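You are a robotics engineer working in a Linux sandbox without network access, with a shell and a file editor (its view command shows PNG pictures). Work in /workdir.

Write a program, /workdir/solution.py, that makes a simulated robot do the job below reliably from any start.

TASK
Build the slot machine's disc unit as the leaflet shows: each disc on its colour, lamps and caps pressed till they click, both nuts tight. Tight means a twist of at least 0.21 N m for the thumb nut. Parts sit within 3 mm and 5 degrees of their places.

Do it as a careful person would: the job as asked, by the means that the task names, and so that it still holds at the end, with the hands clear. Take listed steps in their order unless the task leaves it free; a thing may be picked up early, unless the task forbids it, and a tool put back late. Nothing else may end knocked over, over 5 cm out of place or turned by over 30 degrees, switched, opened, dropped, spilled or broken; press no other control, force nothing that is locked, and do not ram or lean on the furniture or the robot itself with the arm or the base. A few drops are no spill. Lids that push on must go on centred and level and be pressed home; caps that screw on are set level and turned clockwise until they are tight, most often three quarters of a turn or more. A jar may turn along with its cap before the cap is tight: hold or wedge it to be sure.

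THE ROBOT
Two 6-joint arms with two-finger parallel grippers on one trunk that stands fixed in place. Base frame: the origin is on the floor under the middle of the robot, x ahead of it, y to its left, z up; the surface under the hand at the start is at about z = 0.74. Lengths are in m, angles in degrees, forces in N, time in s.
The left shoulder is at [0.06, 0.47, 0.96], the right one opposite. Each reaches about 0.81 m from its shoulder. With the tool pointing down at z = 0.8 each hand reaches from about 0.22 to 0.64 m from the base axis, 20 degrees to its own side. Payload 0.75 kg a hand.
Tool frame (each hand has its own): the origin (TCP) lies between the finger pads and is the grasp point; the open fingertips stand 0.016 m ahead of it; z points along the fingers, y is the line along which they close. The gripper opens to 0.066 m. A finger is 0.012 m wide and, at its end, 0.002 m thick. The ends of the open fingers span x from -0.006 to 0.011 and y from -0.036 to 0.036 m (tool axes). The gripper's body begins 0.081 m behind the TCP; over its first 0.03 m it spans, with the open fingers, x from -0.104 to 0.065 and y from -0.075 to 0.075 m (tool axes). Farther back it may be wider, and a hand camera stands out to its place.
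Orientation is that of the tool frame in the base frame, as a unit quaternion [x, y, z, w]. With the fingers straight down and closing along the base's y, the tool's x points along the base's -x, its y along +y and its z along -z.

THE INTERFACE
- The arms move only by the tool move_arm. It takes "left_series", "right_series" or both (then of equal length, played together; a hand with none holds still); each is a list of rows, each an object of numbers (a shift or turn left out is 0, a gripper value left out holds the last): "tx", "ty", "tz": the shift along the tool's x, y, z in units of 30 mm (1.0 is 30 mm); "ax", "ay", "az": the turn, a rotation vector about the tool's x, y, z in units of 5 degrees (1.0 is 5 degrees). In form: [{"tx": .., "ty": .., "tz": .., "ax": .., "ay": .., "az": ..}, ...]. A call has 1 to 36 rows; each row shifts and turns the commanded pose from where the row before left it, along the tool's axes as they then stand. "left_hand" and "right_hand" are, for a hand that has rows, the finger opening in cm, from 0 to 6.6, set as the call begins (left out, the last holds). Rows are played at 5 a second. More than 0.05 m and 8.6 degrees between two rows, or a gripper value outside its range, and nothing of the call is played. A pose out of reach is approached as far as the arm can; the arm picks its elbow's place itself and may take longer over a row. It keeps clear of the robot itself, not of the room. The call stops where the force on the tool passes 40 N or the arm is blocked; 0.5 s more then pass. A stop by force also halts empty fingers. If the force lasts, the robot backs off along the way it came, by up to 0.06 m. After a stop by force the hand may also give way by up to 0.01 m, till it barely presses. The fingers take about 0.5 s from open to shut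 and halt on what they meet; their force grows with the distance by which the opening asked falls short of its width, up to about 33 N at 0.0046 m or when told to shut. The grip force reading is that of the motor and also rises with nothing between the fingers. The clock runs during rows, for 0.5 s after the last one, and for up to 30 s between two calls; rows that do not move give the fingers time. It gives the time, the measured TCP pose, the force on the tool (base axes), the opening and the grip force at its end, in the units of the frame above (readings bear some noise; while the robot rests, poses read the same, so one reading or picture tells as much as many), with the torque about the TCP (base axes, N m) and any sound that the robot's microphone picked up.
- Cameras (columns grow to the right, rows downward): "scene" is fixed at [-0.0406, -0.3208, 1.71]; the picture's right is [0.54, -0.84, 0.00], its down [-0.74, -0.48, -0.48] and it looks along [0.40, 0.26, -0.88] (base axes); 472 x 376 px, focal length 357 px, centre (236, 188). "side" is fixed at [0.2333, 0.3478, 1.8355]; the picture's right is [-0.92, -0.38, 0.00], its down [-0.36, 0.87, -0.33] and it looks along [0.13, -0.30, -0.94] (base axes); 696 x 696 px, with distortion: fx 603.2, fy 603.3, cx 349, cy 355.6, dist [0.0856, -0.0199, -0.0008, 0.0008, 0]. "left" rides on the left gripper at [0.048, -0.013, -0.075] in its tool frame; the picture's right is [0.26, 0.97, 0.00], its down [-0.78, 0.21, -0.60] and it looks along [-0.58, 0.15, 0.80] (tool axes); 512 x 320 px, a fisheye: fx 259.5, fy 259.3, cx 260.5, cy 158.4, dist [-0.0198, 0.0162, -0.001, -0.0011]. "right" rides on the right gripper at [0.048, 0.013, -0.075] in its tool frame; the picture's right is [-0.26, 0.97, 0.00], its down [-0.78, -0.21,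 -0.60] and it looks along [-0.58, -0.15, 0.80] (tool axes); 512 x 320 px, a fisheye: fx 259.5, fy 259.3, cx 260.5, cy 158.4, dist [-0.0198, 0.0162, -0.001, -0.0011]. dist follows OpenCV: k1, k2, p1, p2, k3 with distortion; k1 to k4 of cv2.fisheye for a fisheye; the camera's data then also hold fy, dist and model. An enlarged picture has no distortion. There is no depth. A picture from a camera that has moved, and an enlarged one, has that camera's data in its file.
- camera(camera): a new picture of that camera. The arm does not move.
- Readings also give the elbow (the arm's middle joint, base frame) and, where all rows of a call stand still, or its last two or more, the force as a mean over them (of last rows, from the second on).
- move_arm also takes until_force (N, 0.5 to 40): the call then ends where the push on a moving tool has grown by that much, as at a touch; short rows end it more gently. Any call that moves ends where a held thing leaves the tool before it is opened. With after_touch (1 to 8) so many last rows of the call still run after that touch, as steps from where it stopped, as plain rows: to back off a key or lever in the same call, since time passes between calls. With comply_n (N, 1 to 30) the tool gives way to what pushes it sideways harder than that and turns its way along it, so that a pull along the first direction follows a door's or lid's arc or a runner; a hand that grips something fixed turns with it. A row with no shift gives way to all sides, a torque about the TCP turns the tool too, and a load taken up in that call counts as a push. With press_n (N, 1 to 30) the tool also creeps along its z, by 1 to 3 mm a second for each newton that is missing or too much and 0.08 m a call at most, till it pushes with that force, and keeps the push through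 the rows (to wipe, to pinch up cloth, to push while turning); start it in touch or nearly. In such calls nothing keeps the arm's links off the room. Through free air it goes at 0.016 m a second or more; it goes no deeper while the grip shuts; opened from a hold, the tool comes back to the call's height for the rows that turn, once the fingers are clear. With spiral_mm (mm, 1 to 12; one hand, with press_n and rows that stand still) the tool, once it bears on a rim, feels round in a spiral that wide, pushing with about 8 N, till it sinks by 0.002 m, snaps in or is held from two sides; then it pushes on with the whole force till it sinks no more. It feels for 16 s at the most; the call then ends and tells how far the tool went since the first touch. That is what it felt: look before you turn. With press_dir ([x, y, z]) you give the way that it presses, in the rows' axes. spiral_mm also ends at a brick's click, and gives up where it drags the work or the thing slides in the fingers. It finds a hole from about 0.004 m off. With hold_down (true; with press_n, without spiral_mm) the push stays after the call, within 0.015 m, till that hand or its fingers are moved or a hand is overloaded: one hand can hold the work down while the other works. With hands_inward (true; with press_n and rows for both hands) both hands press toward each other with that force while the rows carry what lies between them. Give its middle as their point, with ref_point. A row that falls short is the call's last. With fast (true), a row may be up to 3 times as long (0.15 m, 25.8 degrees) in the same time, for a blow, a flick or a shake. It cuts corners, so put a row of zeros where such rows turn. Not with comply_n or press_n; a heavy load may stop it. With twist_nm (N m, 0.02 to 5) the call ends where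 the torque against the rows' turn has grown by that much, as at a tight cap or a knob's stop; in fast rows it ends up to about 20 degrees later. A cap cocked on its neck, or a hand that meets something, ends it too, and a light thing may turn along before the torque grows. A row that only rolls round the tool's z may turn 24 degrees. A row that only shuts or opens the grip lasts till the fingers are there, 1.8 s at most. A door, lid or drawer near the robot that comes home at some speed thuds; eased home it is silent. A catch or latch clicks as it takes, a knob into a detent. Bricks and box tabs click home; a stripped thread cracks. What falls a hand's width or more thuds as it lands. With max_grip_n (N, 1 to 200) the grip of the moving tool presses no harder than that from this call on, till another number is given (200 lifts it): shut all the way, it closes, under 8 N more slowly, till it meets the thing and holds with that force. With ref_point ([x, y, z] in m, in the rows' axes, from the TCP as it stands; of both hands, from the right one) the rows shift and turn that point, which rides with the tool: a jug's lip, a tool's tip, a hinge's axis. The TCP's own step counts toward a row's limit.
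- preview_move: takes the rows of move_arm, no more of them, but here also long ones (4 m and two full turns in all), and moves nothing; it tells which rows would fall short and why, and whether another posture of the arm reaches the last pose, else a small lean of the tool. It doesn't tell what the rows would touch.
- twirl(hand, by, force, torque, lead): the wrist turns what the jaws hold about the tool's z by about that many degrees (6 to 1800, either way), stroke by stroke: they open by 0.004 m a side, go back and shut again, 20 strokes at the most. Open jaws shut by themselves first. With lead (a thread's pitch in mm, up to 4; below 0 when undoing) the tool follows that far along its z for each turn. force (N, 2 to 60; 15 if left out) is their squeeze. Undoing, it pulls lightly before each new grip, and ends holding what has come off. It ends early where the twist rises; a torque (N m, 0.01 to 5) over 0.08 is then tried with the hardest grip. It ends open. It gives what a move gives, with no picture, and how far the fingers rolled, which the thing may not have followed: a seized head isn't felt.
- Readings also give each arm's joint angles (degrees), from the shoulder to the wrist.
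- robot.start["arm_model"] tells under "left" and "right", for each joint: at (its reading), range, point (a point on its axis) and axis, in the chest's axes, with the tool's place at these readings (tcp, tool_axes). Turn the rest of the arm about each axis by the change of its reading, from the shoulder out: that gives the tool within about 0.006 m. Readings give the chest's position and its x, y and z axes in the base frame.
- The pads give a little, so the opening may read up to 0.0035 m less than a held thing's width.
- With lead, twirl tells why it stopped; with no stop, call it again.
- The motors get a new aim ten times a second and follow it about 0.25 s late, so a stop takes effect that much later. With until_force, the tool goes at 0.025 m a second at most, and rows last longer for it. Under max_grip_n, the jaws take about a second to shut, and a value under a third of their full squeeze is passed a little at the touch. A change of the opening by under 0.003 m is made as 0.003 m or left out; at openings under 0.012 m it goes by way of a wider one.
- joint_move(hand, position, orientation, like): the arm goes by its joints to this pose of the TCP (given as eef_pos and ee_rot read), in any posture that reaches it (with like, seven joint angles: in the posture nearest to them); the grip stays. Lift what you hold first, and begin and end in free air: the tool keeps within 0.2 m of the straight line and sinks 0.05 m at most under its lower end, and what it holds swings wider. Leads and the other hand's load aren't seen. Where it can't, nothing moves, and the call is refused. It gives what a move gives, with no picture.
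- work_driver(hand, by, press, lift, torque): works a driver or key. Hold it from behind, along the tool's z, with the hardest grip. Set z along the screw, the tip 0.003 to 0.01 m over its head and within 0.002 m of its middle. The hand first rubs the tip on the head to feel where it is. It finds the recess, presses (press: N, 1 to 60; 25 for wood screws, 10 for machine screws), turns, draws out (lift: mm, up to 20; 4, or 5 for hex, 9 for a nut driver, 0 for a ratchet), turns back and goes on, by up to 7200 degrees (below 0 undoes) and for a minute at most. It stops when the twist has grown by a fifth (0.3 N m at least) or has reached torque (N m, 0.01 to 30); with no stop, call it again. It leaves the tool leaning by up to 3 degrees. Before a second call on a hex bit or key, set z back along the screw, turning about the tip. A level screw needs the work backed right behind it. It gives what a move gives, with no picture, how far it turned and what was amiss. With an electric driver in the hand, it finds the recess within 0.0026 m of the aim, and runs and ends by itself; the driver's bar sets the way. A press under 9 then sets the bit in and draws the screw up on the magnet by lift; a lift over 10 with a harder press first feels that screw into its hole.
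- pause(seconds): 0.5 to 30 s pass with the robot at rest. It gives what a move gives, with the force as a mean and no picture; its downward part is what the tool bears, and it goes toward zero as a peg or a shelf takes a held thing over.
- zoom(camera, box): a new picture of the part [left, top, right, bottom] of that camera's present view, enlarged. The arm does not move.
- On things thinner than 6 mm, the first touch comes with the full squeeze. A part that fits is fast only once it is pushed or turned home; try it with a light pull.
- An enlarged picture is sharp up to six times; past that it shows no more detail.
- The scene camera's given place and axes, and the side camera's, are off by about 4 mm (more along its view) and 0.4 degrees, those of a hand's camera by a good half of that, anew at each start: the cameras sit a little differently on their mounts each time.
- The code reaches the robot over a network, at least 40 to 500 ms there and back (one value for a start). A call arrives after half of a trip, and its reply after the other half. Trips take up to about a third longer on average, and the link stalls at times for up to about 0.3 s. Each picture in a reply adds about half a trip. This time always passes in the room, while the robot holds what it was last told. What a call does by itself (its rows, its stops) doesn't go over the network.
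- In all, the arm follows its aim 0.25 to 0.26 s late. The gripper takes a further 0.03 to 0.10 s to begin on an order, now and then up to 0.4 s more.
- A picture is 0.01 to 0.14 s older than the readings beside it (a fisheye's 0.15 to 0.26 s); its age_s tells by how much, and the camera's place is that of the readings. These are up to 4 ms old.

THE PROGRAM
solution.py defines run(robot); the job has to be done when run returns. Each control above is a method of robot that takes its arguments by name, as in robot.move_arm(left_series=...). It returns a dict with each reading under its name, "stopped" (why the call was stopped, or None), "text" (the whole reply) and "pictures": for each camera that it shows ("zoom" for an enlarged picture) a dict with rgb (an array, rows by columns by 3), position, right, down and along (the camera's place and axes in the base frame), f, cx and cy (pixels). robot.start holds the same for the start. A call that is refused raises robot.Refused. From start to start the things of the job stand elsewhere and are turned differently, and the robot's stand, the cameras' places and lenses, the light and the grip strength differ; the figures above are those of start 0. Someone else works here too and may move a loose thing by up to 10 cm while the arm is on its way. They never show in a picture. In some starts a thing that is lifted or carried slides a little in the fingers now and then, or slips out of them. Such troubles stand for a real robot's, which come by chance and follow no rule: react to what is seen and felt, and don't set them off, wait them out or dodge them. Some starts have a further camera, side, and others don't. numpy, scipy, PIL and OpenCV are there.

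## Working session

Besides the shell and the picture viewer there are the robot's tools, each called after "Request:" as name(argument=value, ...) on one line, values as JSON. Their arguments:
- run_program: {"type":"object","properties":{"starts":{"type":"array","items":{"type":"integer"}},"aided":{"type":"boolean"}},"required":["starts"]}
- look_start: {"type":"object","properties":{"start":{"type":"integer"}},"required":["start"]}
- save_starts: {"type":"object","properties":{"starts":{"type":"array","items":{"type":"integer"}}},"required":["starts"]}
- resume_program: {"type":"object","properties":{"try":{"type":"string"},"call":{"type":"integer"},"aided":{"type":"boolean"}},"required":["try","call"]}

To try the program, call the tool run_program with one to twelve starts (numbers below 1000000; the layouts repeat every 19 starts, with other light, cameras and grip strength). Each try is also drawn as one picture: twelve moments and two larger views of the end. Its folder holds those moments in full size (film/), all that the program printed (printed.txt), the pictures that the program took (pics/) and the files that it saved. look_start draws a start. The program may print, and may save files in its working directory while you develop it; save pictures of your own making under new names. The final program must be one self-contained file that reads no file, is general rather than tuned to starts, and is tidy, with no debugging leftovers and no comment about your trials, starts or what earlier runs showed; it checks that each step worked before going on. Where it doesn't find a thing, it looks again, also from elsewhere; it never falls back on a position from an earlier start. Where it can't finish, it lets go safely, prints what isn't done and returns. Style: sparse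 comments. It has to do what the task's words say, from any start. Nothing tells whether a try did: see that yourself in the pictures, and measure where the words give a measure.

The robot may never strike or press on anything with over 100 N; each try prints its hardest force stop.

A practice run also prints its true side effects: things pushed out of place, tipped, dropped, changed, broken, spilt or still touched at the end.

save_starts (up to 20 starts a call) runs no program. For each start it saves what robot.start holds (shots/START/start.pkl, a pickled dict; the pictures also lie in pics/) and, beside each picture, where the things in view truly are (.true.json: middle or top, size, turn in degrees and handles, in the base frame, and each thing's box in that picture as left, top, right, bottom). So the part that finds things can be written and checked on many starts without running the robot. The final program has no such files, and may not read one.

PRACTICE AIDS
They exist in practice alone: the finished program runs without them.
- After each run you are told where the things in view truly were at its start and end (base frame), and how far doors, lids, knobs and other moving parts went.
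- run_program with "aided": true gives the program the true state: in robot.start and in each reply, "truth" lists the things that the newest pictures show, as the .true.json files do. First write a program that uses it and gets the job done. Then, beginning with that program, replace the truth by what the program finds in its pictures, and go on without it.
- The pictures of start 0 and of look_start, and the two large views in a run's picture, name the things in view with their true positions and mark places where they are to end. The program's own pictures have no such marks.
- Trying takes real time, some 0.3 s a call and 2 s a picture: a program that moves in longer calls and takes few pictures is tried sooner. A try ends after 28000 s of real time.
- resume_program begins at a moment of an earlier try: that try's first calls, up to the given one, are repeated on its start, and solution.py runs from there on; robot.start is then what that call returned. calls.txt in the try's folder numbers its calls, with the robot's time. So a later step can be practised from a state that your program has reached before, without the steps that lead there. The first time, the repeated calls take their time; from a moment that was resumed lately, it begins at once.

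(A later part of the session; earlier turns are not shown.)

```bash
cd /workdir && cat src/5_find.py
```

```text
# ---------------------------------------------------------------- finding things

COLOURS = 'red', 'green', 'blue'
HUES = {'red': (0, 14), 'spacer': (25, 12), 'nut': (49, 13), 'green': (130, 40), 'blue': (224, 20)}
LOOKOUTS = ((.3, .36, -15), (.27, .08, -15), (.42, .38, 0), (.24, .46, -20), (.42, .2, 0), (.24, .26, -20),
            (.42, .54, 0))
ATTITUDES = [rz(yaw * DEG) @ ry(tip * DEG)
             for tip, step in ((0, 360), (22, 45), (50, 30), (90, 20), (155, 60), (180, 360))
             for yaw in range(0, 360, step)]


def coloured(rgb, name):
    hue, saturation, value = cv2.split(cv2.cvtColor(rgb / 255, cv2.COLOR_RGB2HSV))
    if name == 'lamp':
        return (saturation < .3) & (value > .5)
    if name == 'cap':
        return (saturation < .4) & (value < .55)
    middle, width = HUES[name]
    return (saturation > .3) & (np.abs((hue - middle + 180) % 360 - 180) < width)


def share_coloured(view, points, name):
    uv = view.pixels(points)[None]
    return (coloured(view.sample(uv), name) & view.inside(uv)).mean()


def likely_poses(view, kind, hints):
    """Lays the picture flat at the height of a kind's rim, and seeks that outline in it."""
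    cell = .003 if kind.radius > .03 else .0015
    X, Y = np.meshgrid(np.arange(.15, .85, cell), np.arange(-.7, .7, cell))
    uv = view.pixels(np.dstack([X, Y, 0 * X + kind.ground + kind.rim]))
    flat = view.sample(uv)
    A, B = (g * view.inside(uv) for g in grain(flat))
    oblong = kind in (CHASSIS, BAR)
    shape = kind.shape if oblong else Shape().circle(0, 0, kind.rim / MM, kind.radius / MM)
    P, D = (np.vstack(v) for v in zip(*[c[:2] for c in shape.curves if abs(c[0][0, 2] - kind.rim) < .002]))
    half = int(kind.radius / cell) + 3
    score, yaws = np.zeros(X.shape, np.float32), np.zeros(X.shape)
    for yaw in np.arange(0, {CHASSIS: 360, BAR: 180}.get(kind, 1), 2) * DEG:
        i, j = np.rint(P @ rz(yaw).T / cell + half).astype(int).T[:2]
        kernels = np.zeros((2, 2 * half + 1, 2 * half + 1), np.float32)
        angle = 2 * (heading(D.T) + yaw) + np.pi
        kernels[:, j, i] = np.cos(angle), np.sin(angle)
        here = (cv2.filter2D(A, -1, kernels[0]) + cv2.filter2D(B, -1, kernels[1])) / (kernels ** 2).sum()
        yaws[here > score] = yaw
        score = np.maximum(score, here)
    if hints and kind in (DISC, SPACER, NUT):
        score = score.clip(.4)
    if not oblong:
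        tinted = np.any([coloured(flat, name) for name in (COLOURS if kind is DISC else [kind.name])], 0)
        score *= np.sqrt(cv2.GaussianBlur(tinted.astype(np.float32), (0, 0), .4 * kind.radius / cell))
    if hints:
        score *= 1 + .7 * np.any([np.hypot(X - x, Y - y) < .2 for x, y, _ in hints], 0)
    for _ in range(10 if hints else kind.count + 2):
        at = np.unravel_index(score.argmax(), X.shape)
        if score[at] < {CHASSIS: .25, BAR: .45, DISC: .4}.get(kind, .55):
            break
        yield pose(rz(yaws[at]), (X[at], Y[at], kind.ground))
        score[np.hypot(X - X[at], Y - Y[at]) < min(2 * kind.radius, .06)] = 0


class Finder:
    """Seeks the things whose places aren't known, from one viewpoint after another."""

    def __init__(self, world, arms):
        self.world, self.arms = world, arms
        self.cameras = [Camera(world, name) for name in ('scene', 'side') if name in world.robot.start['pictures']]
        self.missing = [Thing(world, kind, colour=COLOURS[i] if kind is DISC else None)
                        for kind in (CHASSIS, BAR, DISC, LAMP, CAP, SPACER, NUT) for i in range(kind.count)]
        self.newly_lost, self.last_seen = [], {}

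    def lose(self, thing):
        if thing in self.world.things:
            self.world.things.remove(thing)
            self.missing.append(thing)
            self.newly_lost.append(thing)
            if thing.kind not in (CHASSIS, BAR):
                self.last_seen[thing] = thing.place()

    def gain(self, fit):
        self.world.accept(fit)
        self.missing.remove(fit.thing)
        self.last_seen.pop(fit.thing, None)
        self.world.things.append(fit.thing)

    def recover(self):
        wanted, self.newly_lost = [thing for thing in self.newly_lost if thing in self.missing], []
        if wanted:
            self.seek(wanted)

    def fixed_views(self):
        for arm in self.arms:
            arm.retire()
        for camera, y in product(self.cameras, (0, -.36, .36)):
            yield camera.look_at(np.array([.44, y, TRAY_Z]), .32)

    def hand_views(self, lookouts):
        for (x, y, tilt), arm in product(lookouts, self.arms):
            arm.other.retire()
            arm.travel(tool_at(np.array([x, y * arm.sign, .98]), 0, tilt * DEG), opening=WIDE)
            yield arm.picture()

    def hover(self, point, distance, spin):
        """Brings the nearer hand's camera over a point."""
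        arm = min(self.arms, key=lambda arm: norm(point - arm.shoulder))
        arm.other.retire()
        back = pose(rz(spin)) @ pose(p=(.3 * distance - .03, 0, -distance))
        poses = [arm.in_reach(tool_at(point, arm.bearing(point), tilt) @ back) for tilt in np.arange(-.4, .7, .2)]
        arm.travel(min(poses, key=lambda T: strain(arm, T) + crowding(arm, T, WIDE, None)), opening=WIDE)
        return arm

    def seek(self, wanted):
        first = (self.hover(self.last_seen[thing] * (1, 1, 0) + UP * TRAY_Z, .21, spin).picture()
                 for thing, spin in product(wanted, (0, 1.5, -1.5)) if thing in self.last_seen)
        near, far = self.hand_views(LOOKOUTS[:3]), self.fixed_views()
        then = (far, near) if wanted[0].kind is CHASSIS else (near, far)
        for view in chain(first, *then, self.hand_views(LOOKOUTS[3:])):
            kinds = dict.fromkeys(thing.kind for thing in wanted if thing in self.missing)
            for kind, T in [(kind, T) for kind in kinds for T in self.scan(view, kind)]:
                self.inspect(kind, T)
            if not set(wanted) & set(self.missing):
                break

    def wanted(self, kind):
        return {thing.colour: thing for thing in self.missing if thing.kind is kind}.values()

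    def scan(self, view, kind):
        """Takes what stands as expected; gives the poses of what has strayed, and may have fallen over."""
        hints = [place for thing, place in self.last_seen.items() if thing.kind is kind]
        for T in likely_poses(view, kind, hints):
            top = apply(T, ring(min(kind.radius, .05), kind.rim))
            hidden = view.camera.hides(apply(inv(view.pose()), top)).mean() > .3
            if hints:
                T = pose(p=self.perch(view, top.mean(0), kind.height / 2))
            if self.wanted(kind) and not hidden and not self.taken(T, kind):
                close = view.camera.look_at(top.mean(0), kind.radius + .025)
                if not hints:
                    any(self.confirm(close, thing, T) for thing in self.wanted(kind))
                elif fit := self.sighting(close, kind, T, .68, 25):
                    yield close.pose() @ fit.M

    def perch(self, view, point, height):
        """Where a thing rests that is seen toward point at that height over its foot."""
        eye, zs = view.pose()[:3, 3], np.arange(TABLE_Z, .83, .002)
        ray = (point - eye) / (point - eye)[2]
        points = eye + ray * (zs[:, None] - eye[2])
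        covered = sum(thing.hides(eye, points) for thing in self.world.things if thing.kind.radius > .03)
        return points[np.argmin(covered)] + (ray - UP) * height

    def taken(self, T, kind):
        return any(thing.distance(kind.middle(T)[None]) < min(.7 * kind.radius, .4 * kind.height)
                   for thing in self.world.things
                   if thing.kind not in (BAR, REST) and not (thing.parent and kind is CHASSIS))

    def plausible(self, view, thing, T):
        kind = thing.kind
        face = apply(T, ring(.75 * min(kind.radius, .012), kind.height * max(.5, T[2, 2])))
        return not self.taken(T, kind) and (
            kind in (CHASSIS, BAR) or share_coloured(view, face, thing.colour or kind.name) >= .4)

    def confirm(self, view, thing, T):
        oblong = thing.kind in (CHASSIS, BAR)
        thing.reset(T, sigmas((20, 20, .3 if thing.kind.radius > .03 else 3), (.1, .1, 2 if oblong else .01)))
        fit = self.world.match(view, thing)
        found = (fit.score >= .65 and fit.count >= (150 if oblong else 16) and norm(fit.x[:3]) < .02
                 and self.plausible(view, thing, view.pose() @ fit.M))
        if found:
            self.gain(fit)
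        return found

    def sighting(self, view, kind, T, score, count):
        """The fit of a wanted thing near T, in whichever way it lies there."""
        back, blocked = inv(view.pose()), self.world.blocker(view)
        fits = [fit_outline(view, kind.shape, back @ pose(R, kind.middle(T) - kind.middle(pose(R))),
                            spread(15, (15, 15, .01)), blocked, 110) for R in [T[:3, :3], *ATTITUDES]]
        fit = max(fits, key=lambda fit: 2 * fit.count - fit.total)
        if sound(fit, score - .1, count):
            T = view.pose() @ fit.M
            for thing in self.wanted(kind):
                if self.plausible(view, thing, T):
                    flip = np.pi * (kind is SPACER and T[2, 2] < 0)
                    thing.reset(T @ about(UP * kind.height / 2, ry(flip)), sigmas(8, (5, 5, .01)))
                    fit = self.world.match(view, thing)
                    return sound(fit, score, count) and self.plausible(view, thing, view.pose() @ fit.M) and fit
        return None

    def inspect(self, kind, T):
        """What has strayed counts as found once it is seen from close by."""
        middle = kind.middle(T)
        for spin in (.7, -.7, 0):
            if self.wanted(kind) and not self.taken(T, kind):
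                view = self.hover(middle, .115, spin).look_at(middle, kind.radius + .035)
                if fit := self.sighting(view, kind, T, .74, 150 if kind is DISC else 55):
                    self.gain(fit)
```

```bash
cd /workdir && cat src/6_plan.py; sed -n 1,330p src/7_job.py
```

```text
# ---------------------------------------------------------------- choosing grips

TILTS = np.arange(-35, 46, 5) * DEG
HAND_OVER = 16


def strain(arm, T):
    """How awkward a pose is for the arm."""
    stretch = arm.stretch(T)
    if stretch > .592:
        return np.inf
    q = arm.solve(T)
    if (q < LOWEST).any() or (q > HIGHEST).any():
        return np.inf
    excess = (stretch - .54) / .015, (.25 - stretch) / .02, (35 - q[4] / DEG) / 8, (np.pi - lean(T)) / (20 * DEG)
    return (np.maximum(excess, 0) ** 2).sum()


def crowding(arm, T, opening, but):
    """How near the opened hand comes to anything."""
    points = apply(T, hand_points(opening))
    gap = min(arm.world.room(points + UP * .004, but), points[:, 2].min() - TABLE_Z + .004)
    return (max(.008 - gap, 0) / .0018) ** 2 if gap > .001 else np.inf


def blindness(arm, T, part, foot):
    """How much of the part other things hide from the hand's camera."""
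    eye, rim = apply(T, arm.seat[:3, 3]), foot + ring(part.kind.radius, part.kind.rim, 12)
    return 10 * sum(thing.hides(eye, rim).mean() for thing in arm.world.near(foot, part))


def best_yaw(arm, part, foot, tilt, spare=.018):
    """Cost and yaw of the best grip with that tilt on a part that stands at foot."""
    point, bearing = foot + UP * part.kind.hold, arm.bearing(foot)
    best = np.inf, bearing
    for cost, yaw in sorted((strain(arm, tool_at(point, bearing + a, tilt)) + a * a, bearing + a)
                            for a in np.arange(-105, 106, 15) * DEG):
        if cost < best[0]:
            T = tool_at(point, yaw, tilt)
            cost += crowding(arm, T, part.kind.width + spare, part) + blindness(arm, T, part, foot)
            best = min(best, (cost, yaw))
    return best


def best_span(arm, foot, tilt):
    """Cost and half angle of the best stroke with that tilt on a nut."""
    return min((max(strain(arm, tool_at(foot + UP * NUT.hold, arm.bearing(foot) + a, tilt)) for a in (-span, 0, span))
                + 12 / span + abs(tilt) / DEG / 2, span) for span in np.array([150, 90, 60, 40]) * DEG)


def grip_costs(arms, cost):
    return {(arm, tilt): cost(arm, tilt)[0] for arm, tilt in product(arms, TILTS)}


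def best_grip(take, give):
    grip = min(take, key=lambda key: take[key] + give[key])
    return SimpleNamespace(cost=take[grip] + give[grip], arm=grip[0], tilt=grip[1], shelf=None)


def route(arms, parts, give, shelves=None):
    """The best part to take, and its grip; it goes by way of a shelf where no one grip serves."""
    def costs_at(part, foot):
        return grip_costs(arms, lambda arm, tilt: best_yaw(arm, part, foot, tilt))

    takes = {part: costs_at(part, part.place()) for part in parts}
    plans = [(part, best_grip(take, give)) for part, take in takes.items()]
    if shelves and min(plan.cost for _, plan in plans) > HAND_OVER:
        for shelf in shelves(parts[0].kind):
            there = costs_at(parts[0], shelf)
            for part, take in takes.items():
                plan = best_grip(take, there)
                plan.cost, plan.shelf = plan.cost + HAND_OVER + best_grip(there, give).cost, shelf
                plans.append((part, plan))
    part, plan = min(plans, key=lambda item: item[1].cost)
    if plan.cost == np.inf:
        raise Failed(f'no grip brings the {part} to its place')
    return part, plan


def tip_grips(arm, part, point, yaw):
    """Cost and pose of each way to have the fingertips at point, with the wrist over the near half of the table."""
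    for a, tilt in product(np.arange(0, 360, 30) * DEG, np.arange(-45, 56, 5) * DEG):
        T = tool_at(point, yaw + a, tilt, TIP_PAD)
        cost, body, wrist = strain(arm, T), apply(T, BODY_POINTS), apply(T, [(0, 0, -HAND), (0, 0, -.14)])
        if (cost < np.inf and body[:, 2].min() > TABLE_Z + .018 and STAND.distance(body) > .02
                and STAND.distance(wrist) > .06 and wrist[0, 0] < max(point[0], STAND_X + .3) + .01):
            yield cost + crowding(arm, T, part.across(T) + .011, part), T


def righting(arms, part, shelves, failed):
    """The grip on a fallen part, and the way to set it down, that bring it nearest to upright."""
    kind, axis = part.kind, part.pose()[:3, 2]
    hold = kind.hold if kind is DISC else kind.height / 2
    point, best = apply(part.pose(), UP * hold), SimpleNamespace(cost=np.inf)
    for arm in arms:
        gives = [(*grip, shelf) for shelf in shelves
                 for grip in tip_grips(arm, part, shelf + UP * min(hold, kind.radius), arm.bearing(shelf))]
        if not gives:
            continue
        costs, poses, spots = map(np.array, zip(*gives))
        # A part that is left lying must point to where a steeply leaning hand can come from next.
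        steep = np.abs(np.arcsin(poses[:, 2, 0]) / DEG + 5) > 34
        sides, same = -unit(poses[steep, :2, 2]), (spots[:, None] == spots[steep]).all(2)
        for cost, T in tip_grips(arm, part, point, heading(axis)):
            held = axis @ T[:3, :3]
            if .15 < abs(held[1]) < .98 or kind is DISC and held[2] > -.8:
                continue
            ends = poses[:, :3, :3] @ held
            tipped = np.arccos(np.clip(np.abs(ends[:, 2]) if kind is SPACER else ends[:, 2], -1, 1)) / (90 * DEG)
            quarters = np.rint(tipped)
            onward = np.where(same & (ends[:, :2] @ sides.T > .9), costs[steep], 60).min(1, initial=60)
            cost += blindness(arm, T, part, point - UP * hold) + sum(80 * (T[:3, 1] @ R[:, 1]) ** 2 for R in failed)
            totals = cost + costs + (11 * (tipped - quarters)) ** 4 + (100 + onward) * quarters
            i = totals.argmin()
            if totals[i] < best.cost:
                best = SimpleNamespace(cost=totals[i], arm=arm, hold=hold, take=T[:3, :3], give=poses[i],
                                       shelf=spots[i])
    if best.cost == np.inf:
        raise Failed(f'there is no grip on the fallen {part}')
    return best


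# ---------------------------------------------------------------- the job

BAR_SEAT, BAR_GRIP_X, BAR_OPENING, PITCH = 28.9, .176, .045, 1.25 * MM
WOBBLE, IN_HAND, SLID = sigmas(.15, (.2, .2, 0)), sigmas(.7, (1.5, 1.5, 0)), sigmas(3, (8, 8, 0))
NUDGED, PUSHED = sigmas((.5, .5, 0), (0, 0, .1)), sigmas((5, 5, 0), (0, 0, 1.5))
# Twists in N m beyond the wrist's own friction.
TWIST_BITES, TWIST_ENOUGH, TWIST_WANTED = .14, .22, .32


class Seat:
    """Where a part belongs: over a peg at x, y that ends at top, with its foot at z (mm on the chassis)."""

    def __init__(self, kind, x, y, top, z):
        self.kind, self.x, self.y, self.top, self.z = kind, x, y, top, z
        self.part = self.colour = None
        self.clicks_before, self.idle_twists = 0, []

    def __str__(self):
        return f'the {self.kind.name} at {self.x:+} mm along the chassis'


class Job:
    def __init__(self, robot):
        self.world = World(robot)
        self.arms = left, right = Arm(self.world, 'left'), Arm(self.world, 'right')
        left.other, right.other = right, left
        self.finder = Finder(self.world, self.arms)
        self.chassis, self.bar = self.finder.missing[:2]
        self.rest = Thing(self.world, REST)
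        self.troubles = Failed, robot.Refused, np.linalg.LinAlgError
        self.vacated, self.doubts, self.failed_grips = [], [], []
        self.seats = [Seat(kind, x, y, top, z) for kind, xs, y, top, z in (
            (LAMP, AXLE_X, PIN_Y, PIN_TOP, 2.2), (DISC, AXLE_X, AXLE_Y, AXLE_TOP, 11.3),
            (CAP, AXLE_X, AXLE_Y, AXLE_TOP, 40.8), (SPACER, (-STUD_X, STUD_X), PIN_Y, STUD_TOP, .7),
            (BAR, [0], PIN_Y, STUD_TOP, BAR_SEAT), (NUT, (-STUD_X, STUD_X), PIN_Y, STUD_TOP, 35.1)) for x in xs]

    def attempt(self, step, *arguments):
        for _ in range(7):
            try:
                step(*arguments)
                return True
            except self.troubles as trouble:
                print('Trouble:', trouble)
                self.free_hands()
        return False

    def free_hands(self):
        for arm in self.arms:
            with suppress(*self.troubles):
                if arm.load and arm.holds() and arm.load not in self.mounted():
                    arm.lift(.04)
                    self.set_down(arm, min(self.shelves(arm.load.kind),
                                           key=lambda spot: best_yaw(arm, arm.load, spot, arm.tilt)[0]))
            with suppress(*self.troubles):
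                if arm.load:
                    if arm.load not in self.mounted():
                        self.finder.lose(arm.load)
                    self.let_go(arm)
                arm.trail *= 0
                arm.retire()

    def mounted(self):
        return [seat.part for seat in self.seats]

    # ------------------------------------------------------------ looking

    def survey(self):
        for arm in self.arms:
            arm.jump(arm.solve(arm.home))
        self.need([self.chassis])
        votes = sum(self.calibrate(arm) for arm in self.arms)
        order = max(permutations(range(3)), key=lambda p: votes[range(3), p].sum())
        if np.median(votes[range(3), order]) < .3:
            self.finder.lose(self.chassis)
            raise Failed('the colours round the axles are unclear')
        for seat, i in zip([seat for seat in self.seats if seat.kind is DISC], order):
            seat.colour = COLOURS[i]
        self.finder.seek(list(self.finder.missing))
        self.need([self.bar])
        self.rest.reset(self.bar.pose(), sigmas(1, .1))
        self.world.things.append(self.rest)

    def calibrate(self, arm):
        """Learns the arm's errors from its fingers and the chassis; gives the colours seen at the axles."""
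        arm.other.retire()
        for opening in (.03, WIDE):
            arm.grip(opening)
            arm.fingers.kind.shape = finger_shape(arm['grip_width'])
            self.world.see(arm.zoom((256, 120), 200), arm.fingers, blocked=False)
        side = arm.sign * np.sign(self.chassis.pose()[1, 0])
        votes = []
        for x, spin, tilt in ((130, 0, .15), (110, .7, .3), (60, .3, .25), (140, -.3, .1)):
            point = self.point(side * x, 0, 98 if votes else 148) - (.02, 0, 0)
            arm.travel(arm.in_reach(tool_at(point, arm.bearing(point), tilt) @ pose(rz(spin * arm.sign)), .575))
            view = arm.glance()
            if any(self.see_shifted(view, shift) for shift in (0, -110, 110)):
                votes.append([[share_coloured(view, self.point(x, AXLE_Y, 1) + ring(.0115, 0), colour)
                               for colour in COLOURS] for x in AXLE_X])
            if len(votes) == 2:
                return np.sum(votes, 0)
        self.finder.lose(self.chassis)
        raise Failed(f'the {arm.name} camera does not make out the chassis')

    def see_shifted(self, view, shift):
        """From afar, a half-hidden chassis fits about as well one axle farther along."""
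        before = self.chassis.T
        self.chassis.T = before @ pose(p=(shift * MM, 0, 0))
        found = self.world.see(view, self.chassis, score=.78, count=150)
        if not found:
            self.chassis.T = before
        return found

    def need(self, things):
        """Those of the things whose places are known, after a search if there are none."""
        if not set(things) & set(self.world.things):
            self.finder.seek(things)
        found = [thing for thing in things if thing in self.world.things]
        if not found:
            raise Failed(f'no {things[0]} is to be seen')
        return found

    def point(self, x, y, z):
        return apply(self.chassis.pose(), np.array([x, y, z]) * MM)

    def height(self, point):
        return apply(inv(self.chassis.pose()), point)[2] / MM

    def see_loose(self, view, part, doubt=NUDGED, may_hide=False):
        found = self.world.see(view, part, doubt, PUSHED if part.upright() else SLID)
        if not found and part.kind is BAR:
            found = self.world.see(view.camera.picture(), part, doubt)
        if not (found or found is None and may_hide):
            self.finder.lose(part)
            raise Failed(f'the {part} is not where it was')

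    def see_load(self, arm, side=None):
        part = arm.load
        view = arm.glance(side or {DISC: 320, BAR: 260}.get(part.kind, 220))
        spin = sigmas(0, (0, 0, part.kind is BAR))
        if not arm.holds() or self.world.see(view, part, IN_HAND + spin, SLID + spin) is False:
            raise Failed(f'the {part} has slipped')
        return view

    def see_chassis(self, view):
        """Fits the chassis and the large parts on it; false if none of them is found."""
        see = self.world.see
        found = [see(view, self.chassis, NUDGED, score=.55) or see(view, self.chassis, PUSHED, score=.75, count=80)]
        for part in self.world.all(DISC) + self.world.all(BAR):
            if part.parent is self.chassis:
                found.append(see(view, part, WOBBLE if part.kind is DISC else None, count=50))
                if found[-1] is False and part.kind is DISC:
                    self.world.loosen(self.chassis.slots, 4 * NUDGED)
                    found.append(see(view, part, WOBBLE + sigmas((0, 0, 1), 0), score=.7, count=100))
        return any(found)

    def see_seated(self, arm, seat):
        """Checks that the part is on its peg; gives how high it stands over its seat (mm)."""
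        part, home = seat.part, np.array([seat.x, seat.y, seat.z])
        for spin in (None, .5, -.5):
            if spin:
                over = self.point(seat.x, seat.y, AXLE_TOP + 25)
                arm.travel(arm.in_reach(tool_at(over, arm.bearing(over) + spin, .3)), opening=WIDE)
            view = arm.glance(320 if spin or seat.kind is DISC else 220)
            self.see_chassis(view)
            for doubt in (IN_HAND / 2, SLID):
                fit = self.world.match(view, part, doubt)
                if sound(fit) and norm((apply(part.local(), fit.x[:3]) / MM - home)[:2]) < 4:
                    self.world.accept(fit)
                    if self.height(part.place()) < seat.top - 1:
                        return self.height(part.place()) - seat.z
        seat.part = None
        self.finder.lose(part)
        raise Failed(f'{seat} is not on its peg')

    # ------------------------------------------------------------ one part, one hand

    def shelves(self, kind):
        """Free level spots on which a part can change hands."""
        spots = list(self.vacated)
        if self.bar in self.world.things and not self.bar.parent:
            spots += [apply(self.bar.pose(), (x, 0, BAR.height)) for x in (-.15, -.07, -.04, .04, .07, .15)]
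        for x in np.linspace(-.1, .1, 5):
            near = apply(self.rest.pose(), (x, 0, 0))
            far = apply(self.chassis.pose(), apply(inv(self.chassis.pose()), near).clip((-.2, -.065, 0), (.2, .065, 0)))
            spots.append(np.r_[(.55 * near + .45 * far)[:2], TABLE_Z])
        rim = ring(kind.radius, .012)
        spots = [spot for spot in spots if self.world.room(spot + rim) > .011 and STAND.distance(spot + rim) > .02]
        if not spots:
            raise Failed(f'there is no room to set a {kind.name} down')
        return spots

    def fetch(self, seat):
        """Gets a fitting part into a hand that can bring it to the seat."""
        parts = self.need([thing for thing in self.world.things + self.finder.missing
                           if (thing.kind, thing.colour) == (seat.kind, seat.colour) and thing not in self.mounted()])
        for part in parts:
            self.stand_up(part)
        foot = self.point(seat.x, seat.y, seat.z)
        give = grip_costs(self.arms, lambda arm, tilt: best_span(arm, foot, tilt) if seat.kind is NUT
                          else best_yaw(arm, parts[0], foot, tilt, .012))
        part, plan = route(self.arms, parts, give, self.shelves)
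        if plan.shelf is not None:
            self.pick(plan.arm, part, plan.tilt)
            self.set_down(plan.arm, plan.shelf)
            part, plan = route(self.arms, [part], give)
        self.pick(plan.arm, part, plan.tilt)
        return plan.arm

    def stand_up(self, part):
        """Turns a fallen part upright, by about a quarter turn at a time."""
        for _ in range(6):
            if part.upright():
                return
            plan = righting(self.arms, part, self.shelves(part.kind), self.failed_grips)
            self.failed_grips.append(plan.take)
            self.grasp(plan.arm, part, plan.take, TIP_PAD, plan.hold, .011)
            self.failed_grips.clear()
            self.set_down(plan.arm, plan.shelf, plan.give)
            self.need([part])
        raise Failed(f'the {part} does not stay upright')

    def pick(self, arm, part, tilt):
        R = tool_at(part.place(), best_yaw(arm, part, part.place(), tilt)[1], tilt)[:3, :3]
        self.grasp(arm, part, R, AXIS_PAD if part.kind is NUT and tilt == 0 else PAD, part.kind.hold, .018)

    def grasp(self, arm, part, R, pad, hold, spare):
        kind = part.kind

        def grip():
            return pose(R, apply(part.pose(), UP * hold) - R @ pad)

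        arm.other.retire()
        arm.travel(arm.in_reach(raised(grip(), .04)), opening=part.across(R) + spare)
        self.see_loose(arm.look_at(part.place(), kind.radius + .025), part)
        for _ in range(3):
            approach({arm: (raised(grip(), .0005), pad)}, kind.height - hold + .008, .0012, 3)
            arm.relax()
            self.see_loose(arm.look_at(apply(grip(), pad), kind.radius + .02), part)
            if arm.miss(grip(), pad) < .0028:
                break
        else:
            raise Failed(f'the hand does not get to the {part}')
        if part.upright() and part.place()[2] < REST_Z:
            self.vacated.append(part.place())
        arm.tilt = -np.arcsin(R[2, 0])
        self.close_on(arm, part)
        arm.lift(.025)
        if not arm.holds():
            raise Failed(f'the {part} has slipped')

    def close_on(self, arm, part, force=200):
        arm.grip(0, 8, 6)
        arm.grip(0, force, 3)
        arm.load = part
        part.attach(arm, IN_HAND)
        if not arm.holds():
            raise Failed(f'the fingers missed the {part}')

    def let_go(self, arm):
        part, arm.load = arm.load, None
        part.attach(None, IN_HAND)
        arm.relax()
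        arm.grip(part.across(arm.pose()) + .012)

    def carrying(self, arm, foot, yaw):
        """The tool pose that has the load upright at foot, and that foot in the tool."""
        held = arm.load.local()
        R = tool_at(foot, yaw, arm.tilt)[:3, :3]
        if lean(R @ held[:3, :3]) < 25 * DEG:
            R = swing(R @ held[:3, 2], self.chassis.pose()[:3, 2]) @ R
        return pose(R, foot - R @ held[:3, 3]), held[:3, 3]

    def set_down(self, arm, spot, tool=None):
        part = arm.load
        yaw = best_yaw(arm, part, spot, arm.tilt)[1]
        on_bar = spot[2] > REST_Z
        local = apply(inv(self.bar.pose()), spot)

        def over(height):
            T = self.carrying(arm, spot, yaw)[0] if tool is None else tool
            foot = part.kind.foot(T @ part.local())
            return pose(p=spot + UP * height - foot) @ T, apply(inv(T), foot)

        arm.travel(arm.in_reach(over(.025)[0]))
        view = self.see_load(arm, 320)
        if on_bar:
            self.see_loose(view, self.bar, may_hide=True)
            spot = apply(self.bar.pose(), local)
        approach({arm: over(.003)}, .01, .002, 2)
        self.see_load(arm)
        sink({arm: part.kind.foot(part.pose())[2] - spot[2] + .002})
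        self.let_go(arm)
        if part.upright():
            part.reset(pose(p=(*part.place()[:2], spot[2])), sigmas(1, (.2, .2, .01)))
        else:
            self.finder.lose(part)
        arm.lift(.04)

    def thread(self, arm, seat):
        """Lowers the load over the seat's peg, as far as a light push takes it."""
        part, foot = arm.load, self.point(seat.x, seat.y, seat.z)
        yaw = arm.bearing(foot) + .6 if seat.kind is NUT else best_yaw(arm, part, foot, arm.tilt, .012)[1]
        # The camera is least sure along its line of sight, so each blocked try moves the aim that way.
        aside = [rz(yaw)[:, 0] * by * MM for by in (-.2, -.8, .4, -1.3, .9, -.5, .1, -1, .6)]

        def goal(z):
            return self.carrying(arm, self.point(seat.x, seat.y, z) + aside[0], yaw)

        arm.travel(arm.in_reach(goal(AXLE_TOP + 16)[0]))
        if not (self.see_chassis(self.see_load(arm, 320)) or self.see_chassis(arm.picture())):
            self.finder.lose(self.chassis)
            raise Failed('the chassis is not where it was')
        for i in range(8):
            approach({arm: goal(seat.top + 2)}, .01, .0005, 4)
            self.see_chassis(self.see_load(arm))
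            if arm.miss(*goal(seat.top + 2)) < .0008 + .0002 * i:
                sink({arm: (self.height(part.place()) - seat.top + 4) * MM})
                if self.height(part.place()) < seat.top - 2:
                    break
                aside.pop(0)
        else:
            raise Failed(f'{seat} does not go over its peg')
        self.lower({arm: part.place()}, seat.top - 4 if seat.kind is NUT else seat.z)

    def lower(self, feet, z):
        depths = {arm: (self.height(foot) - z + 1.5) * MM for arm, foot in feet.items()}
        n = int(max(depths.values()) / .013) + 1
        for _ in range(n):
            sink({arm: depth / n for arm, depth in depths.items()})
```

```bash
cd /workdir && sed -n 331,640p src/7_job.py; cat src/dev.py; cat build.sh; cat tools/scores.py
```

```text
    def press(self, arm, seat, forces):
        for force in forces:
            if self.clicked(seat) or not arm.bear(force):
                break

    def clicked(self, seat):
        return self.world.clicks > seat.clicks_before

    def leave(self, arm, seat):
        seat.part = arm.load
        z = np.clip(self.height(seat.part.place()), seat.z, seat.top)
        self.let_go(arm)
        seat.part.reset(pose(p=np.array([seat.x, seat.y, z]) * MM), sigmas((.3, .3, 1.2), .3), self.chassis)
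        self.world.loosen(self.chassis.slots, NUDGED)

    def push_home(self, arm, seat):
        """Presses on top of the part with the shut fingertips."""
        part = seat.part
        top = part.place() + UP * part.kind.height
        costs = grip_costs([arm], lambda arm, tilt: best_yaw(arm, part, top, tilt))
        _, tilt = min(costs, key=costs.get)
        tip = np.array([3.5 + np.clip(tilt / DEG / 2, -4.5, 4.5), 0, 16]) * MM
        yaw = best_yaw(arm, part, top, tilt)[1]
        arm.travel(tool_at(top + UP * .015, yaw, tilt, tip))
        self.see_seated(arm, seat)
        arm.grip(0 if seat.kind in (LAMP, CAP) else .012)
        top = self.point(seat.x, seat.y, self.height(part.place())) + UP * part.kind.height
        approach({arm: (tool_at(top + UP * .003, yaw, tilt, tip), tip)}, .008, .0007, 4)
        sink({arm: .004})
        self.press(arm, seat, (12, 17, 21, 25, 28, 31))
        arm.relax()
        arm.lift(.02)
        arm.grip(part.kind.width + .012)

    def revisit(self, seat):
        over = self.point(seat.x, seat.y, seat.z) + UP * (seat.kind.height + .025)
        arm = min(self.arms, key=lambda arm: norm(over - arm.shoulder))
        arm.other.retire()
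        arm.travel(min((tool_at(over, arm.bearing(over), tilt) for tilt in TILTS), key=lambda T: strain(arm, T)),
                   opening=seat.kind.width + .012)
        return arm

    def mount(self, seat):
        self.finder.recover()
        self.need([self.chassis])
        if seat.kind is BAR:
            return self.mount_bar(seat)
        if seat.kind is NUT:
            return self.mount_nut(seat)
        snaps = seat.kind in (LAMP, CAP)
        if seat.part:
            arm = self.revisit(seat)
        else:
            arm, seat.clicks_before = self.fetch(seat), self.world.clicks
            self.thread(arm, seat)
            if snaps or self.height(arm.load.place()) > seat.z + 1.5:
                self.press(arm, seat, (8, .55 * arm['grasp_force']))
            self.leave(arm, seat)
            arm.lift(.03)
        proud = self.see_seated(arm, seat)
        for _ in range(2):
            if proud > 2.8 or snaps and not self.clicked(seat):
                self.push_home(arm, seat)
                proud = self.see_seated(arm, seat)
        if proud > 2.8:
            raise Failed(f'{seat} is not home')
        if snaps and not self.clicked(seat):
            self.doubts.append(f'{seat} was not heard to click')

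    # ------------------------------------------------------------ the bar, with both hands

    def bar_on_studs(self, z, flip):
        return self.chassis.pose() @ pose(rz(flip), np.array([0, PIN_Y, z]) * MM)

    def bar_grip(self, arm, along, places, most_roll):
        """The tool's pose on the bar that suits all its places; the hand leans where it lacks room."""
        end = self.bar_end(arm)
        point, grips = np.array([end * along, 0, BAR.hold]), []
        for tilt, roll in product(np.arange(-10, 31, 10) * DEG, np.arange(-most_roll, most_roll + 1, 3) * DEG):
            G = about(point, turn((roll, 0, 0))) @ tool_at(point, np.pi * (end > 0), tilt, PAD - UP * abs(roll) * .005)
            grips.append((sum(strain(arm, B @ G) + crowding(arm, B @ G, BAR_OPENING, self.bar) + 10 * roll ** 2
                              for B in places), G))
        return min(grips, key=lambda grip: grip[0])

    def bar_end(self, arm):
        return arm.sign * np.sign(self.bar.pose()[1, 0])

    def grasp_bar(self, grips):
        bar = self.bar
        if any(cost == np.inf for cost, _ in grips.values()):
            raise Failed('there is no grip on the bar')
        for arm, (_, G) in grips.items():
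            arm.travel(arm.in_reach(raised(bar.pose() @ G, .04)), opening=BAR_OPENING)
            self.see_loose(arm.glance(), bar, PUSHED / 2)
        for arm, (_, G) in grips.items():
            approach({arm: (raised(bar.pose() @ G, .012), PAD)}, .01, .001, 4)
            self.see_loose(arm.glance(), bar)
            sink({arm: (arm.pose() - bar.pose() @ G)[2, 3]})
            arm.relax()
        for force, rest in ((8, 6), (200, 3)):
            play({arm: [] for arm in grips}, rest, max_grip_n=force, **{arm.name + '_hand': 0 for arm in grips})

    def release_bar(self, arms):
        for arm in arms:
            arm.load = None
            arm.relax()
        play({arm: [] for arm in arms}, 4, **{arm.name + '_hand': BAR_OPENING * 100 for arm in arms})
        for arm in arms:
            arm.lift(.04)

    def shift_bar(self):
        """Moves the bar out on its rest, where the robot's stand leaves too little room for the hands."""
        grips = {arm: self.bar_grip(arm, 0, [self.bar.pose()], 24) for arm in self.arms}
        arm = min(grips, key=lambda arm: grips[arm][0])
        arm.other.retire()
        self.grasp_bar({arm: grips[arm]})
        rest = self.rest.pose()
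        shift = pose(p=(apply(rest, (0, .024 * np.sign(rest[0, 1]), 0)) - self.bar.place()) * (1, 1, 0))
        arm.go(*[blend(arm.pose(), shift @ arm.pose(), share) for share in np.linspace(.1, 1, 6)])
        self.bar.reset(shift @ self.bar.pose(), sigmas((2, 2, .5), (.2, .2, 1)))
        self.release_bar([arm])
        self.see_loose(arm.glance(320), self.bar)
        arm.retire()

    def mount_bar(self, seat):
        bar, = self.need([self.bar])
        flip = np.pi * (bar.pose()[:3, 0] @ self.chassis.pose()[:3, 0] < 0)
        holes = {arm: np.array([self.bar_end(arm) * STUD_X * MM, 0, 0]) for arm in self.arms}

        def grips():
            return {arm: self.bar_grip(arm, BAR_GRIP_X, (bar.pose(), self.bar_on_studs(BAR_SEAT, flip)), 15)
                    for arm in self.arms}

        if not bar.parent and min(apply(bar.pose(), hole)[0] for hole in holes.values()) < STAND_X + .052:
            self.shift_bar()
        self.grasp_bar(grips())
        origin = bar.pose()
        for arm in self.arms:
            arm.load = Thing(self.world, BAR)
            arm.load.reset(inv(arm.pose()) @ origin, sigmas(.7, 1), arm)
        self.world.things.remove(bar)
        try:
            self.thread_bar(origin, holes, flip)
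            bar.reset(inv(self.chassis.pose()) @ self.bar_on_studs(BAR_SEAT, flip), sigmas(1, .3), self.chassis)
        except self.troubles:
            if all(arm.holds() for arm in self.arms):
                self.carry_bar(self.arms[0].load.pose(), origin)
            raise
        finally:
            self.world.things.append(bar)
            self.release_bar(self.arms)
        for arm in self.arms:
            view = arm.glance()
            self.see_loose(view, bar)
            self.see_chassis(view)
        if max(norm(apply(bar.pose() - self.bar_on_studs(BAR_SEAT, flip), hole)) for hole in holes.values()) > .0025:
            raise Failed('the bar does not lie on the spacers')
        seat.part = bar

    def carry_bar(self, start, goal):
        high = [raised(B, .857 - B[2, 3]) for B in (start, goal)]
        way = [blend(start, high[0], .3), *[blend(*high, share) for share in np.linspace(0, 1, 9)], goal]
        play({arm: arm.path([B @ inv(arm.load.local()) for B in way]) for arm in self.arms})

    def see_held_bar(self):
        found = []
        for arm in self.arms:
            view = self.see_load(arm)
            self.world.things.append(arm.load)
            found.append(self.see_chassis(view))
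            self.world.things.pop()
        return any(found)

    def thread_bar(self, origin, holes, flip):
        def feet():
            return {arm: apply(arm.load.pose(), hole) for arm, hole in holes.items()}

        def goals():
            return {arm: (self.bar_on_studs(STUD_TOP + 2.5, flip) @ inv(arm.load.local()),
                          apply(arm.load.local(), hole)) for arm, hole in holes.items()}

        def gets_to(z):
            for arm, foot in feet().items():
                sink({arm: (self.height(foot) - z) * MM})
            return max(map(self.height, feet().values())) < z + 2

        def ease(by):
            """Slides the holes toward the middle of the studs, on whose shoulders they have caught."""
            self.see_held_bar()
            aims = {}
            for arm, hole in holes.items():
                miss = apply(self.bar_on_studs(0, flip) - arm.load.pose(), hole) * (1, 1, 0)
                aims[arm] = arm.path([pose(p=miss / max(norm(miss), MM) * by) @ arm.pose()]) + arm.pushing(2.5)
            play(aims)
            for arm in self.arms:
                arm.bear(4.5)
            return max(map(self.height, feet().values())) < STUD_SHOULDER - 1

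        if not all(arm.holds() for arm in self.arms):
            raise Failed('the fingers missed the bar')
        self.carry_bar(origin, self.bar_on_studs(66, flip))
        if not self.see_held_bar():
            self.finder.lose(self.chassis)
            raise Failed('the chassis is not where it was')
        for i in range(6):
            for arm in self.arms:
                arm.jump(arm.aim)
            approach(goals(), .01, .0007, 3)
            self.see_held_bar()
            if all(arm.miss(*goal) < .001 + .0003 * i for arm, goal in goals().items()):
                if gets_to(STUD_TOP - 4) and gets_to(STUD_SHOULDER + 2.5) and (
                        gets_to(STUD_SHOULDER - 3) or any(ease(by * MM) for by in (2, 3, 3, 4, 5))):
                    return self.lower(feet(), BAR_SEAT)
                play({arm: arm.path([raised(arm.pose(), (STUD_TOP + 6 - self.height(foot)) * MM)])
                      for arm, foot in feet().items()})
        raise Failed('the bar does not go over the studs')

    # ------------------------------------------------------------ the nuts

    def mount_nut(self, seat):
        foot = self.point(seat.x, seat.y, seat.z)
        costs = grip_costs(self.arms, lambda arm, tilt: best_span(arm, foot, tilt))
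        arm, tilt = min(costs, key=costs.get)
        span, resists = best_span(arm, foot, tilt)[1], False
        if seat.part:
            arm.other.retire()
            arm.travel(arm.in_reach(tool_at(foot + UP * .045, arm.bearing(foot), tilt)), opening=NUT.width + .012)
        else:
            arm = self.fetch(seat)
            self.thread(arm, seat)
            self.wind(arm, seat, .6 + best_span(arm, foot, arm.tilt)[1])
        heights = [self.see_seated(arm, seat)]
        while heights[-1] > (1.2 if resists else .4):
            if len(heights) > 4 and heights[-1] > heights[-5] - .4:
                raise Failed(f'{seat} does not run down')
            by = min(2 * span, heights[-1] * MM / PITCH * 2 * np.pi)
            self.regrip(arm, seat.part, by / 2, tilt, AXIS_PAD, 20)
            resists = not self.wind(arm, seat, by)
            heights.append(self.see_seated(arm, seat))
        self.tighten(arm, seat, tilt, min(span, 60 * DEG))

    def regrip(self, arm, nut, back, tilt, pad, force):
        G = tool_at(nut.place() + UP * NUT.hold, arm.bearing(nut.place()) + back, tilt, pad)
        arm.jump(arm.lead(arm.solve(raised(arm.pose(), .016)), -WAY))
        approach({arm: (G, pad)}, .012, .0008, 4)
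        arm.relax()
        self.close_on(arm, nut, force)

    def screwing(self, arm, angles):
        """The commands that turn the held nut clockwise by these angles."""
        T, axis = arm.pose(), arm.load.place()
        return [arm.aim - arm.joints() + arm.solve(raised(about(axis, rz(-a)) @ T, -a / 2 / np.pi * PITCH))
                for a in angles]

    def wind(self, arm, seat, by):
        """One stroke; false if the nut resists."""
        commands = self.screwing(arm, np.linspace(0, by, int(by / (7.5 * DEG)) + 2)[1:])
        for half in np.array_split(commands, 2):
            free = play({arm: half}, 0, twist_nm=TWIST_BITES)
            if not free:
                break
            seat.idle_twists.append(arm.twist())
        self.leave(arm, seat)
        return free

    def tighten(self, arm, seat, tilt, span):
        """Turns in small steps till the twist is high enough, with a new grip when the pads slip."""
        idle, most, bites = np.median(seat.idle_twists or TWIST_BITES), 0, 0
        for _ in range(10):
            self.regrip(arm, seat.part, span - bites * 8 * DEG, tilt, PAD, 200)
            twists, biting = [0], 0
            for q in self.screwing(arm, np.arange(3 * DEG, 2 * span - bites * 8 * DEG, 3 * DEG)):
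                arm.jump(q)
                twists.append(arm.twist() - idle)
                felt = np.mean(twists[-2:])
                most = max(most, felt)
                biting += biting > 0 or felt > TWIST_BITES
                if biting > 4 or most > TWIST_WANTED or not arm.holds():
                    break
            bites += biting > 0
            self.leave(arm, seat)
            proud = self.see_seated(arm, seat)
            if most > TWIST_WANTED or bites >= (4 if most > TWIST_ENOUGH else 6):
                break
        arm.lift(.03)
        if proud > 1.2:
            raise Failed(f'{seat} binds before it is down')
        if most < TWIST_ENOUGH:
            self.doubts.append(f'{seat} took only {most:.2f} N m')


def run(robot):
    job = Job(robot)
    left = list(job.seats)
    if job.attempt(job.survey):
        while left and job.attempt(job.mount, left[0]):
            left.pop(0)
    job.free_hands()
    left += job.doubts
    print('Not done: ' + '; '.join(map(str, left)) if left else 'The disc unit is built.')


import pickle, time, traceback, io, zlib, base64, builtins
np.set_printoptions(precision=1, suppress=True, linewidth=200)
U = np.array([1e3] * 3 + [57.3] * 3)
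DEV = SimpleNamespace(n=0, t=0, calls=[], truth=None, depth=0, checks={})
TRUE_NAMES = {'chassis': 'disc chassis', 'bar': 'window bar', 'disc': 'fruit disc', 'lamp': 'lamp', 'cap': 'hub cap', 'spacer': 'spacer', 'nut': 'thumb nut'}
TRUE_MID = {'chassis': .009, 'bar': .003, 'disc': .015, 'lamp': .009, 'cap': .008, 'spacer': .014, 'nut': .0073}
class Spy:
    def __init__(s, robot): s.r = robot; s.start = robot.start; s.Refused = robot.Refused
    def __getattr__(s, name):
        def call(**k):
            DEV.n += 1
            if DEV.n > globals().get('MOST_CALLS', 3500): raise RuntimeError('too many calls')
            try: r = getattr(s.r, name)(**k)
            except s.Refused as e: log('REFUSED', name, e); raise
            if r.get('truth'): DEV.truth = r['truth']
            DEV.t = r.get('t', DEV.t)
            odd = {a: b for a, b in r.items() if b and a not in ('text', 't', 'pictures', 'truth', 'taken') and not a.startswith(('left_', 'right_', 'chest')) and 'joints allow' not in a and 'times; it has' not in a and 'stops so far' not in a}
            if odd: log('ODD', name, odd)
            if 'out of reach' in r['text']: log('ODD out of reach')
            if name != 'zoom': DEV.calls.append((DEV.n, name, k, {a: b for a, b in r.items() if a not in ('pictures', 'text', 'truth')}))
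            return r
        return call
def log(*a):
    with open('log.txt', 'a') as f: builtins.print('#%d t%.0f' % (DEV.n, DEV.t), ' ' * DEV.depth, *a, file=f)
def print(*a):
    log('PRINT', *a); builtins.print('#%d' % DEV.n, *a)
def off_truth(thing, T):
    name = thing.kind.name
    things = DEV.truth['things'] if isinstance(DEV.truth, dict) else DEV.truth
    c = [t for t in things or [] if t['name'] == TRUE_NAMES.get(name)]
    if not c: return ''
    mid = apply(T, (0, 0, TRUE_MID[name]))
    t = min(c, key=lambda t: norm(mid - t['centre']))
    return 'err %s z %.3f tilt %.1f/%s' % ((mid - t['centre']) * 1e3, t['centre'][2], lean(T) / DEG, t.get('tilt'))
_match = World.match
def match(self, view, thing, doubt=None, blocked=True):
    f = _match(self, view, thing, doubt, blocked)
    if f.count:
        log('fit', thing, '%.2f n%d s%.1f' % (f.score, f.count, f.surprise), f.x * U, off_truth(thing, view.pose() @ f.M))
        if not hasattr(view, 'drawn'): view.drawn = np.ascontiguousarray((255 * (view.rgb[..., ::-1] / 255.) ** .8).astype(np.uint8))
        for p, g in zip(f.uv, f.good): cv2.circle(view.drawn, tuple(int(v) for v in np.rint(p.clip(-999, 999) * 8)), 4, (0, 255, 0) if g else (0, 0, 255), -1, cv2.LINE_AA, 3)
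        cv2.imwrite('v%04d.jpg' % view.n, view.drawn)
    elif f.total or thing.parent is None or isinstance(thing.parent, Arm): log('fit', thing, 'nothing', f.total)
    return f
World.match = match
_view = View.__init__
def view_init(self, *a):
    _view(self, *a); self.n = DEV.n
    if DEV.n: cv2.imwrite('v%04d.jpg' % self.n, self.rgb[..., ::-1])
View.__init__ = view_init
_approach = approach
def approach(goals, *a, **k):
    n = DEV.n; ok = _approach(goals, *a, **k)
    log('approach', (DEV.n - n) // 3, ok, *[(apply(arm.pose(), p) - apply(T, p)) * 1e3 for arm, (T, p) in goals.items()])
    return ok
def show(a):
    if isinstance(a, Arm): return a.name
    if isinstance(a, float): return '%.3g' % a
    if isinstance(a, np.ndarray): return str(a * 1e3) if a.ndim == 1 else 'T'
    if callable(a) or isinstance(a, dict): return '.'
    return str(a).replace('mm along the chassis', '')
def state(job):
    return ' '.join('%s w%.1f g%.0f F%s Mz%.2f h%.1f' % (arm.name[0], arm['grip_width'] * 1e3, arm['grasp_force'], arm['force'], arm.twist(), job.height(arm.load.place())) for arm in job.arms if arm.load)
def traced(name):
    f = getattr(Job, name)
    def g(self, *a, **k):
        log('>' + name, *map(show, a)); DEV.depth += 1
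        try: r = f(self, *a, **k)
        finally: DEV.depth -= 1
        log('<' + name, '' if r is None else show(r), state(self))
        return r
    setattr(Job, name, g)
for _n in 'survey calibrate mount pick grasp close_on set_down thread lower press push_home see_seated carry_bar thread_bar wind tighten regrip let_go shift_bar grasp_bar'.split():
    if hasattr(Job, _n): traced(_n)
_bear = Arm.bear
def bear(self, force):
    z = self.pose()[:3, 3]; r = _bear(self, force); log('bear %.0f' % force, self['force'], (self.pose()[:3, 3] - z) * 1e3); return r
Arm.bear = bear
class Saver(pickle.Pickler):
    def persistent_id(s, o):
        if isinstance(o, Spy): return 'robot'
        if isinstance(o, Kind) and o.name.upper() in globals(): return o.name.upper()
        if isinstance(o, type) and globals().get(o.__name__) is o: return o.__name__
        if isinstance(o, np.ndarray) and o.ndim == 3: return 'none'
class Loader(pickle.Unpickler):
    def persistent_load(s, i): return DEV.robot if i == 'robot' else None if i == 'none' else globals()[i]
_attempt = Job.attempt
def attempt(self, step, *a):
    if a:
        i = self.seats.index(a[0])
        b = io.BytesIO(); Saver(b).dump(self); DEV.checks[i] = (DEV.n, zlib.compress(b.getvalue())); log('CHECK seat', i, 'call', DEV.n)
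        if i >= globals().get('STOP_AT', 99): return False
    return _attempt(self, step, *a)
Job.attempt = attempt
_run = run
def run(robot):
    t = time.process_time(); DEV.robot = Spy(robot)
    try:
        if 'RESUME' in globals():
            i, DEV.n, blob = RESUME[min(RESUME, key=lambda t: abs(t - robot.start['t']))]
            job = Loader(io.BytesIO(zlib.decompress(base64.b64decode(blob)))).load()
            job.world.reading = robot.start if 'left_eef_pos' in robot.start else job.world.reading
            if 'resumed' in globals(): return resumed(job, i)
            left = job.seats[i:]
            while left and job.attempt(job.mount, left[0]): left.pop(0)
            job.free_hands(); print('left', len(left))
        else: _run(DEV.robot)
    except Exception: print(traceback.format_exc()); raise
    finally:
        pickle.dump(DEV.calls, open('calls.pkl', 'wb')); pickle.dump(DEV.checks, open('checks.pkl', 'wb')); log('cpu', time.process_time() - t)
#!/bin/sh
cd /workdir; cat src/[1-9]_*.py "$@" > solution.py; python3 -c "import solution"
import re,sys,glob,collections,numpy as np
for r in sys.argv[2:]:
    D=collections.defaultdict(list)
    for f in glob.glob(f'/workdir/runs/{r}_start*/log.txt'):
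        cur=None
        for l in open(f):
            m=re.search(r'>(survey|pick|thread|set_down|see_seated|mount)',l)
            if m: cur=m[1]; k=0
            m=re.search(r'fit %s ([\d.]+) n(\d+).*tilt [\d.]+/[0-3]$'%sys.argv[1],l)
            if m and cur not in('survey','mount'): D[cur+str(min(k,1))*(cur=='pick')].append(float(m[1])); k+=1
    print(r,*[f'{k} {np.rint(np.percentile(v,[0,10,50])*100).astype(int)}' for k,v in sorted(D.items())])
```

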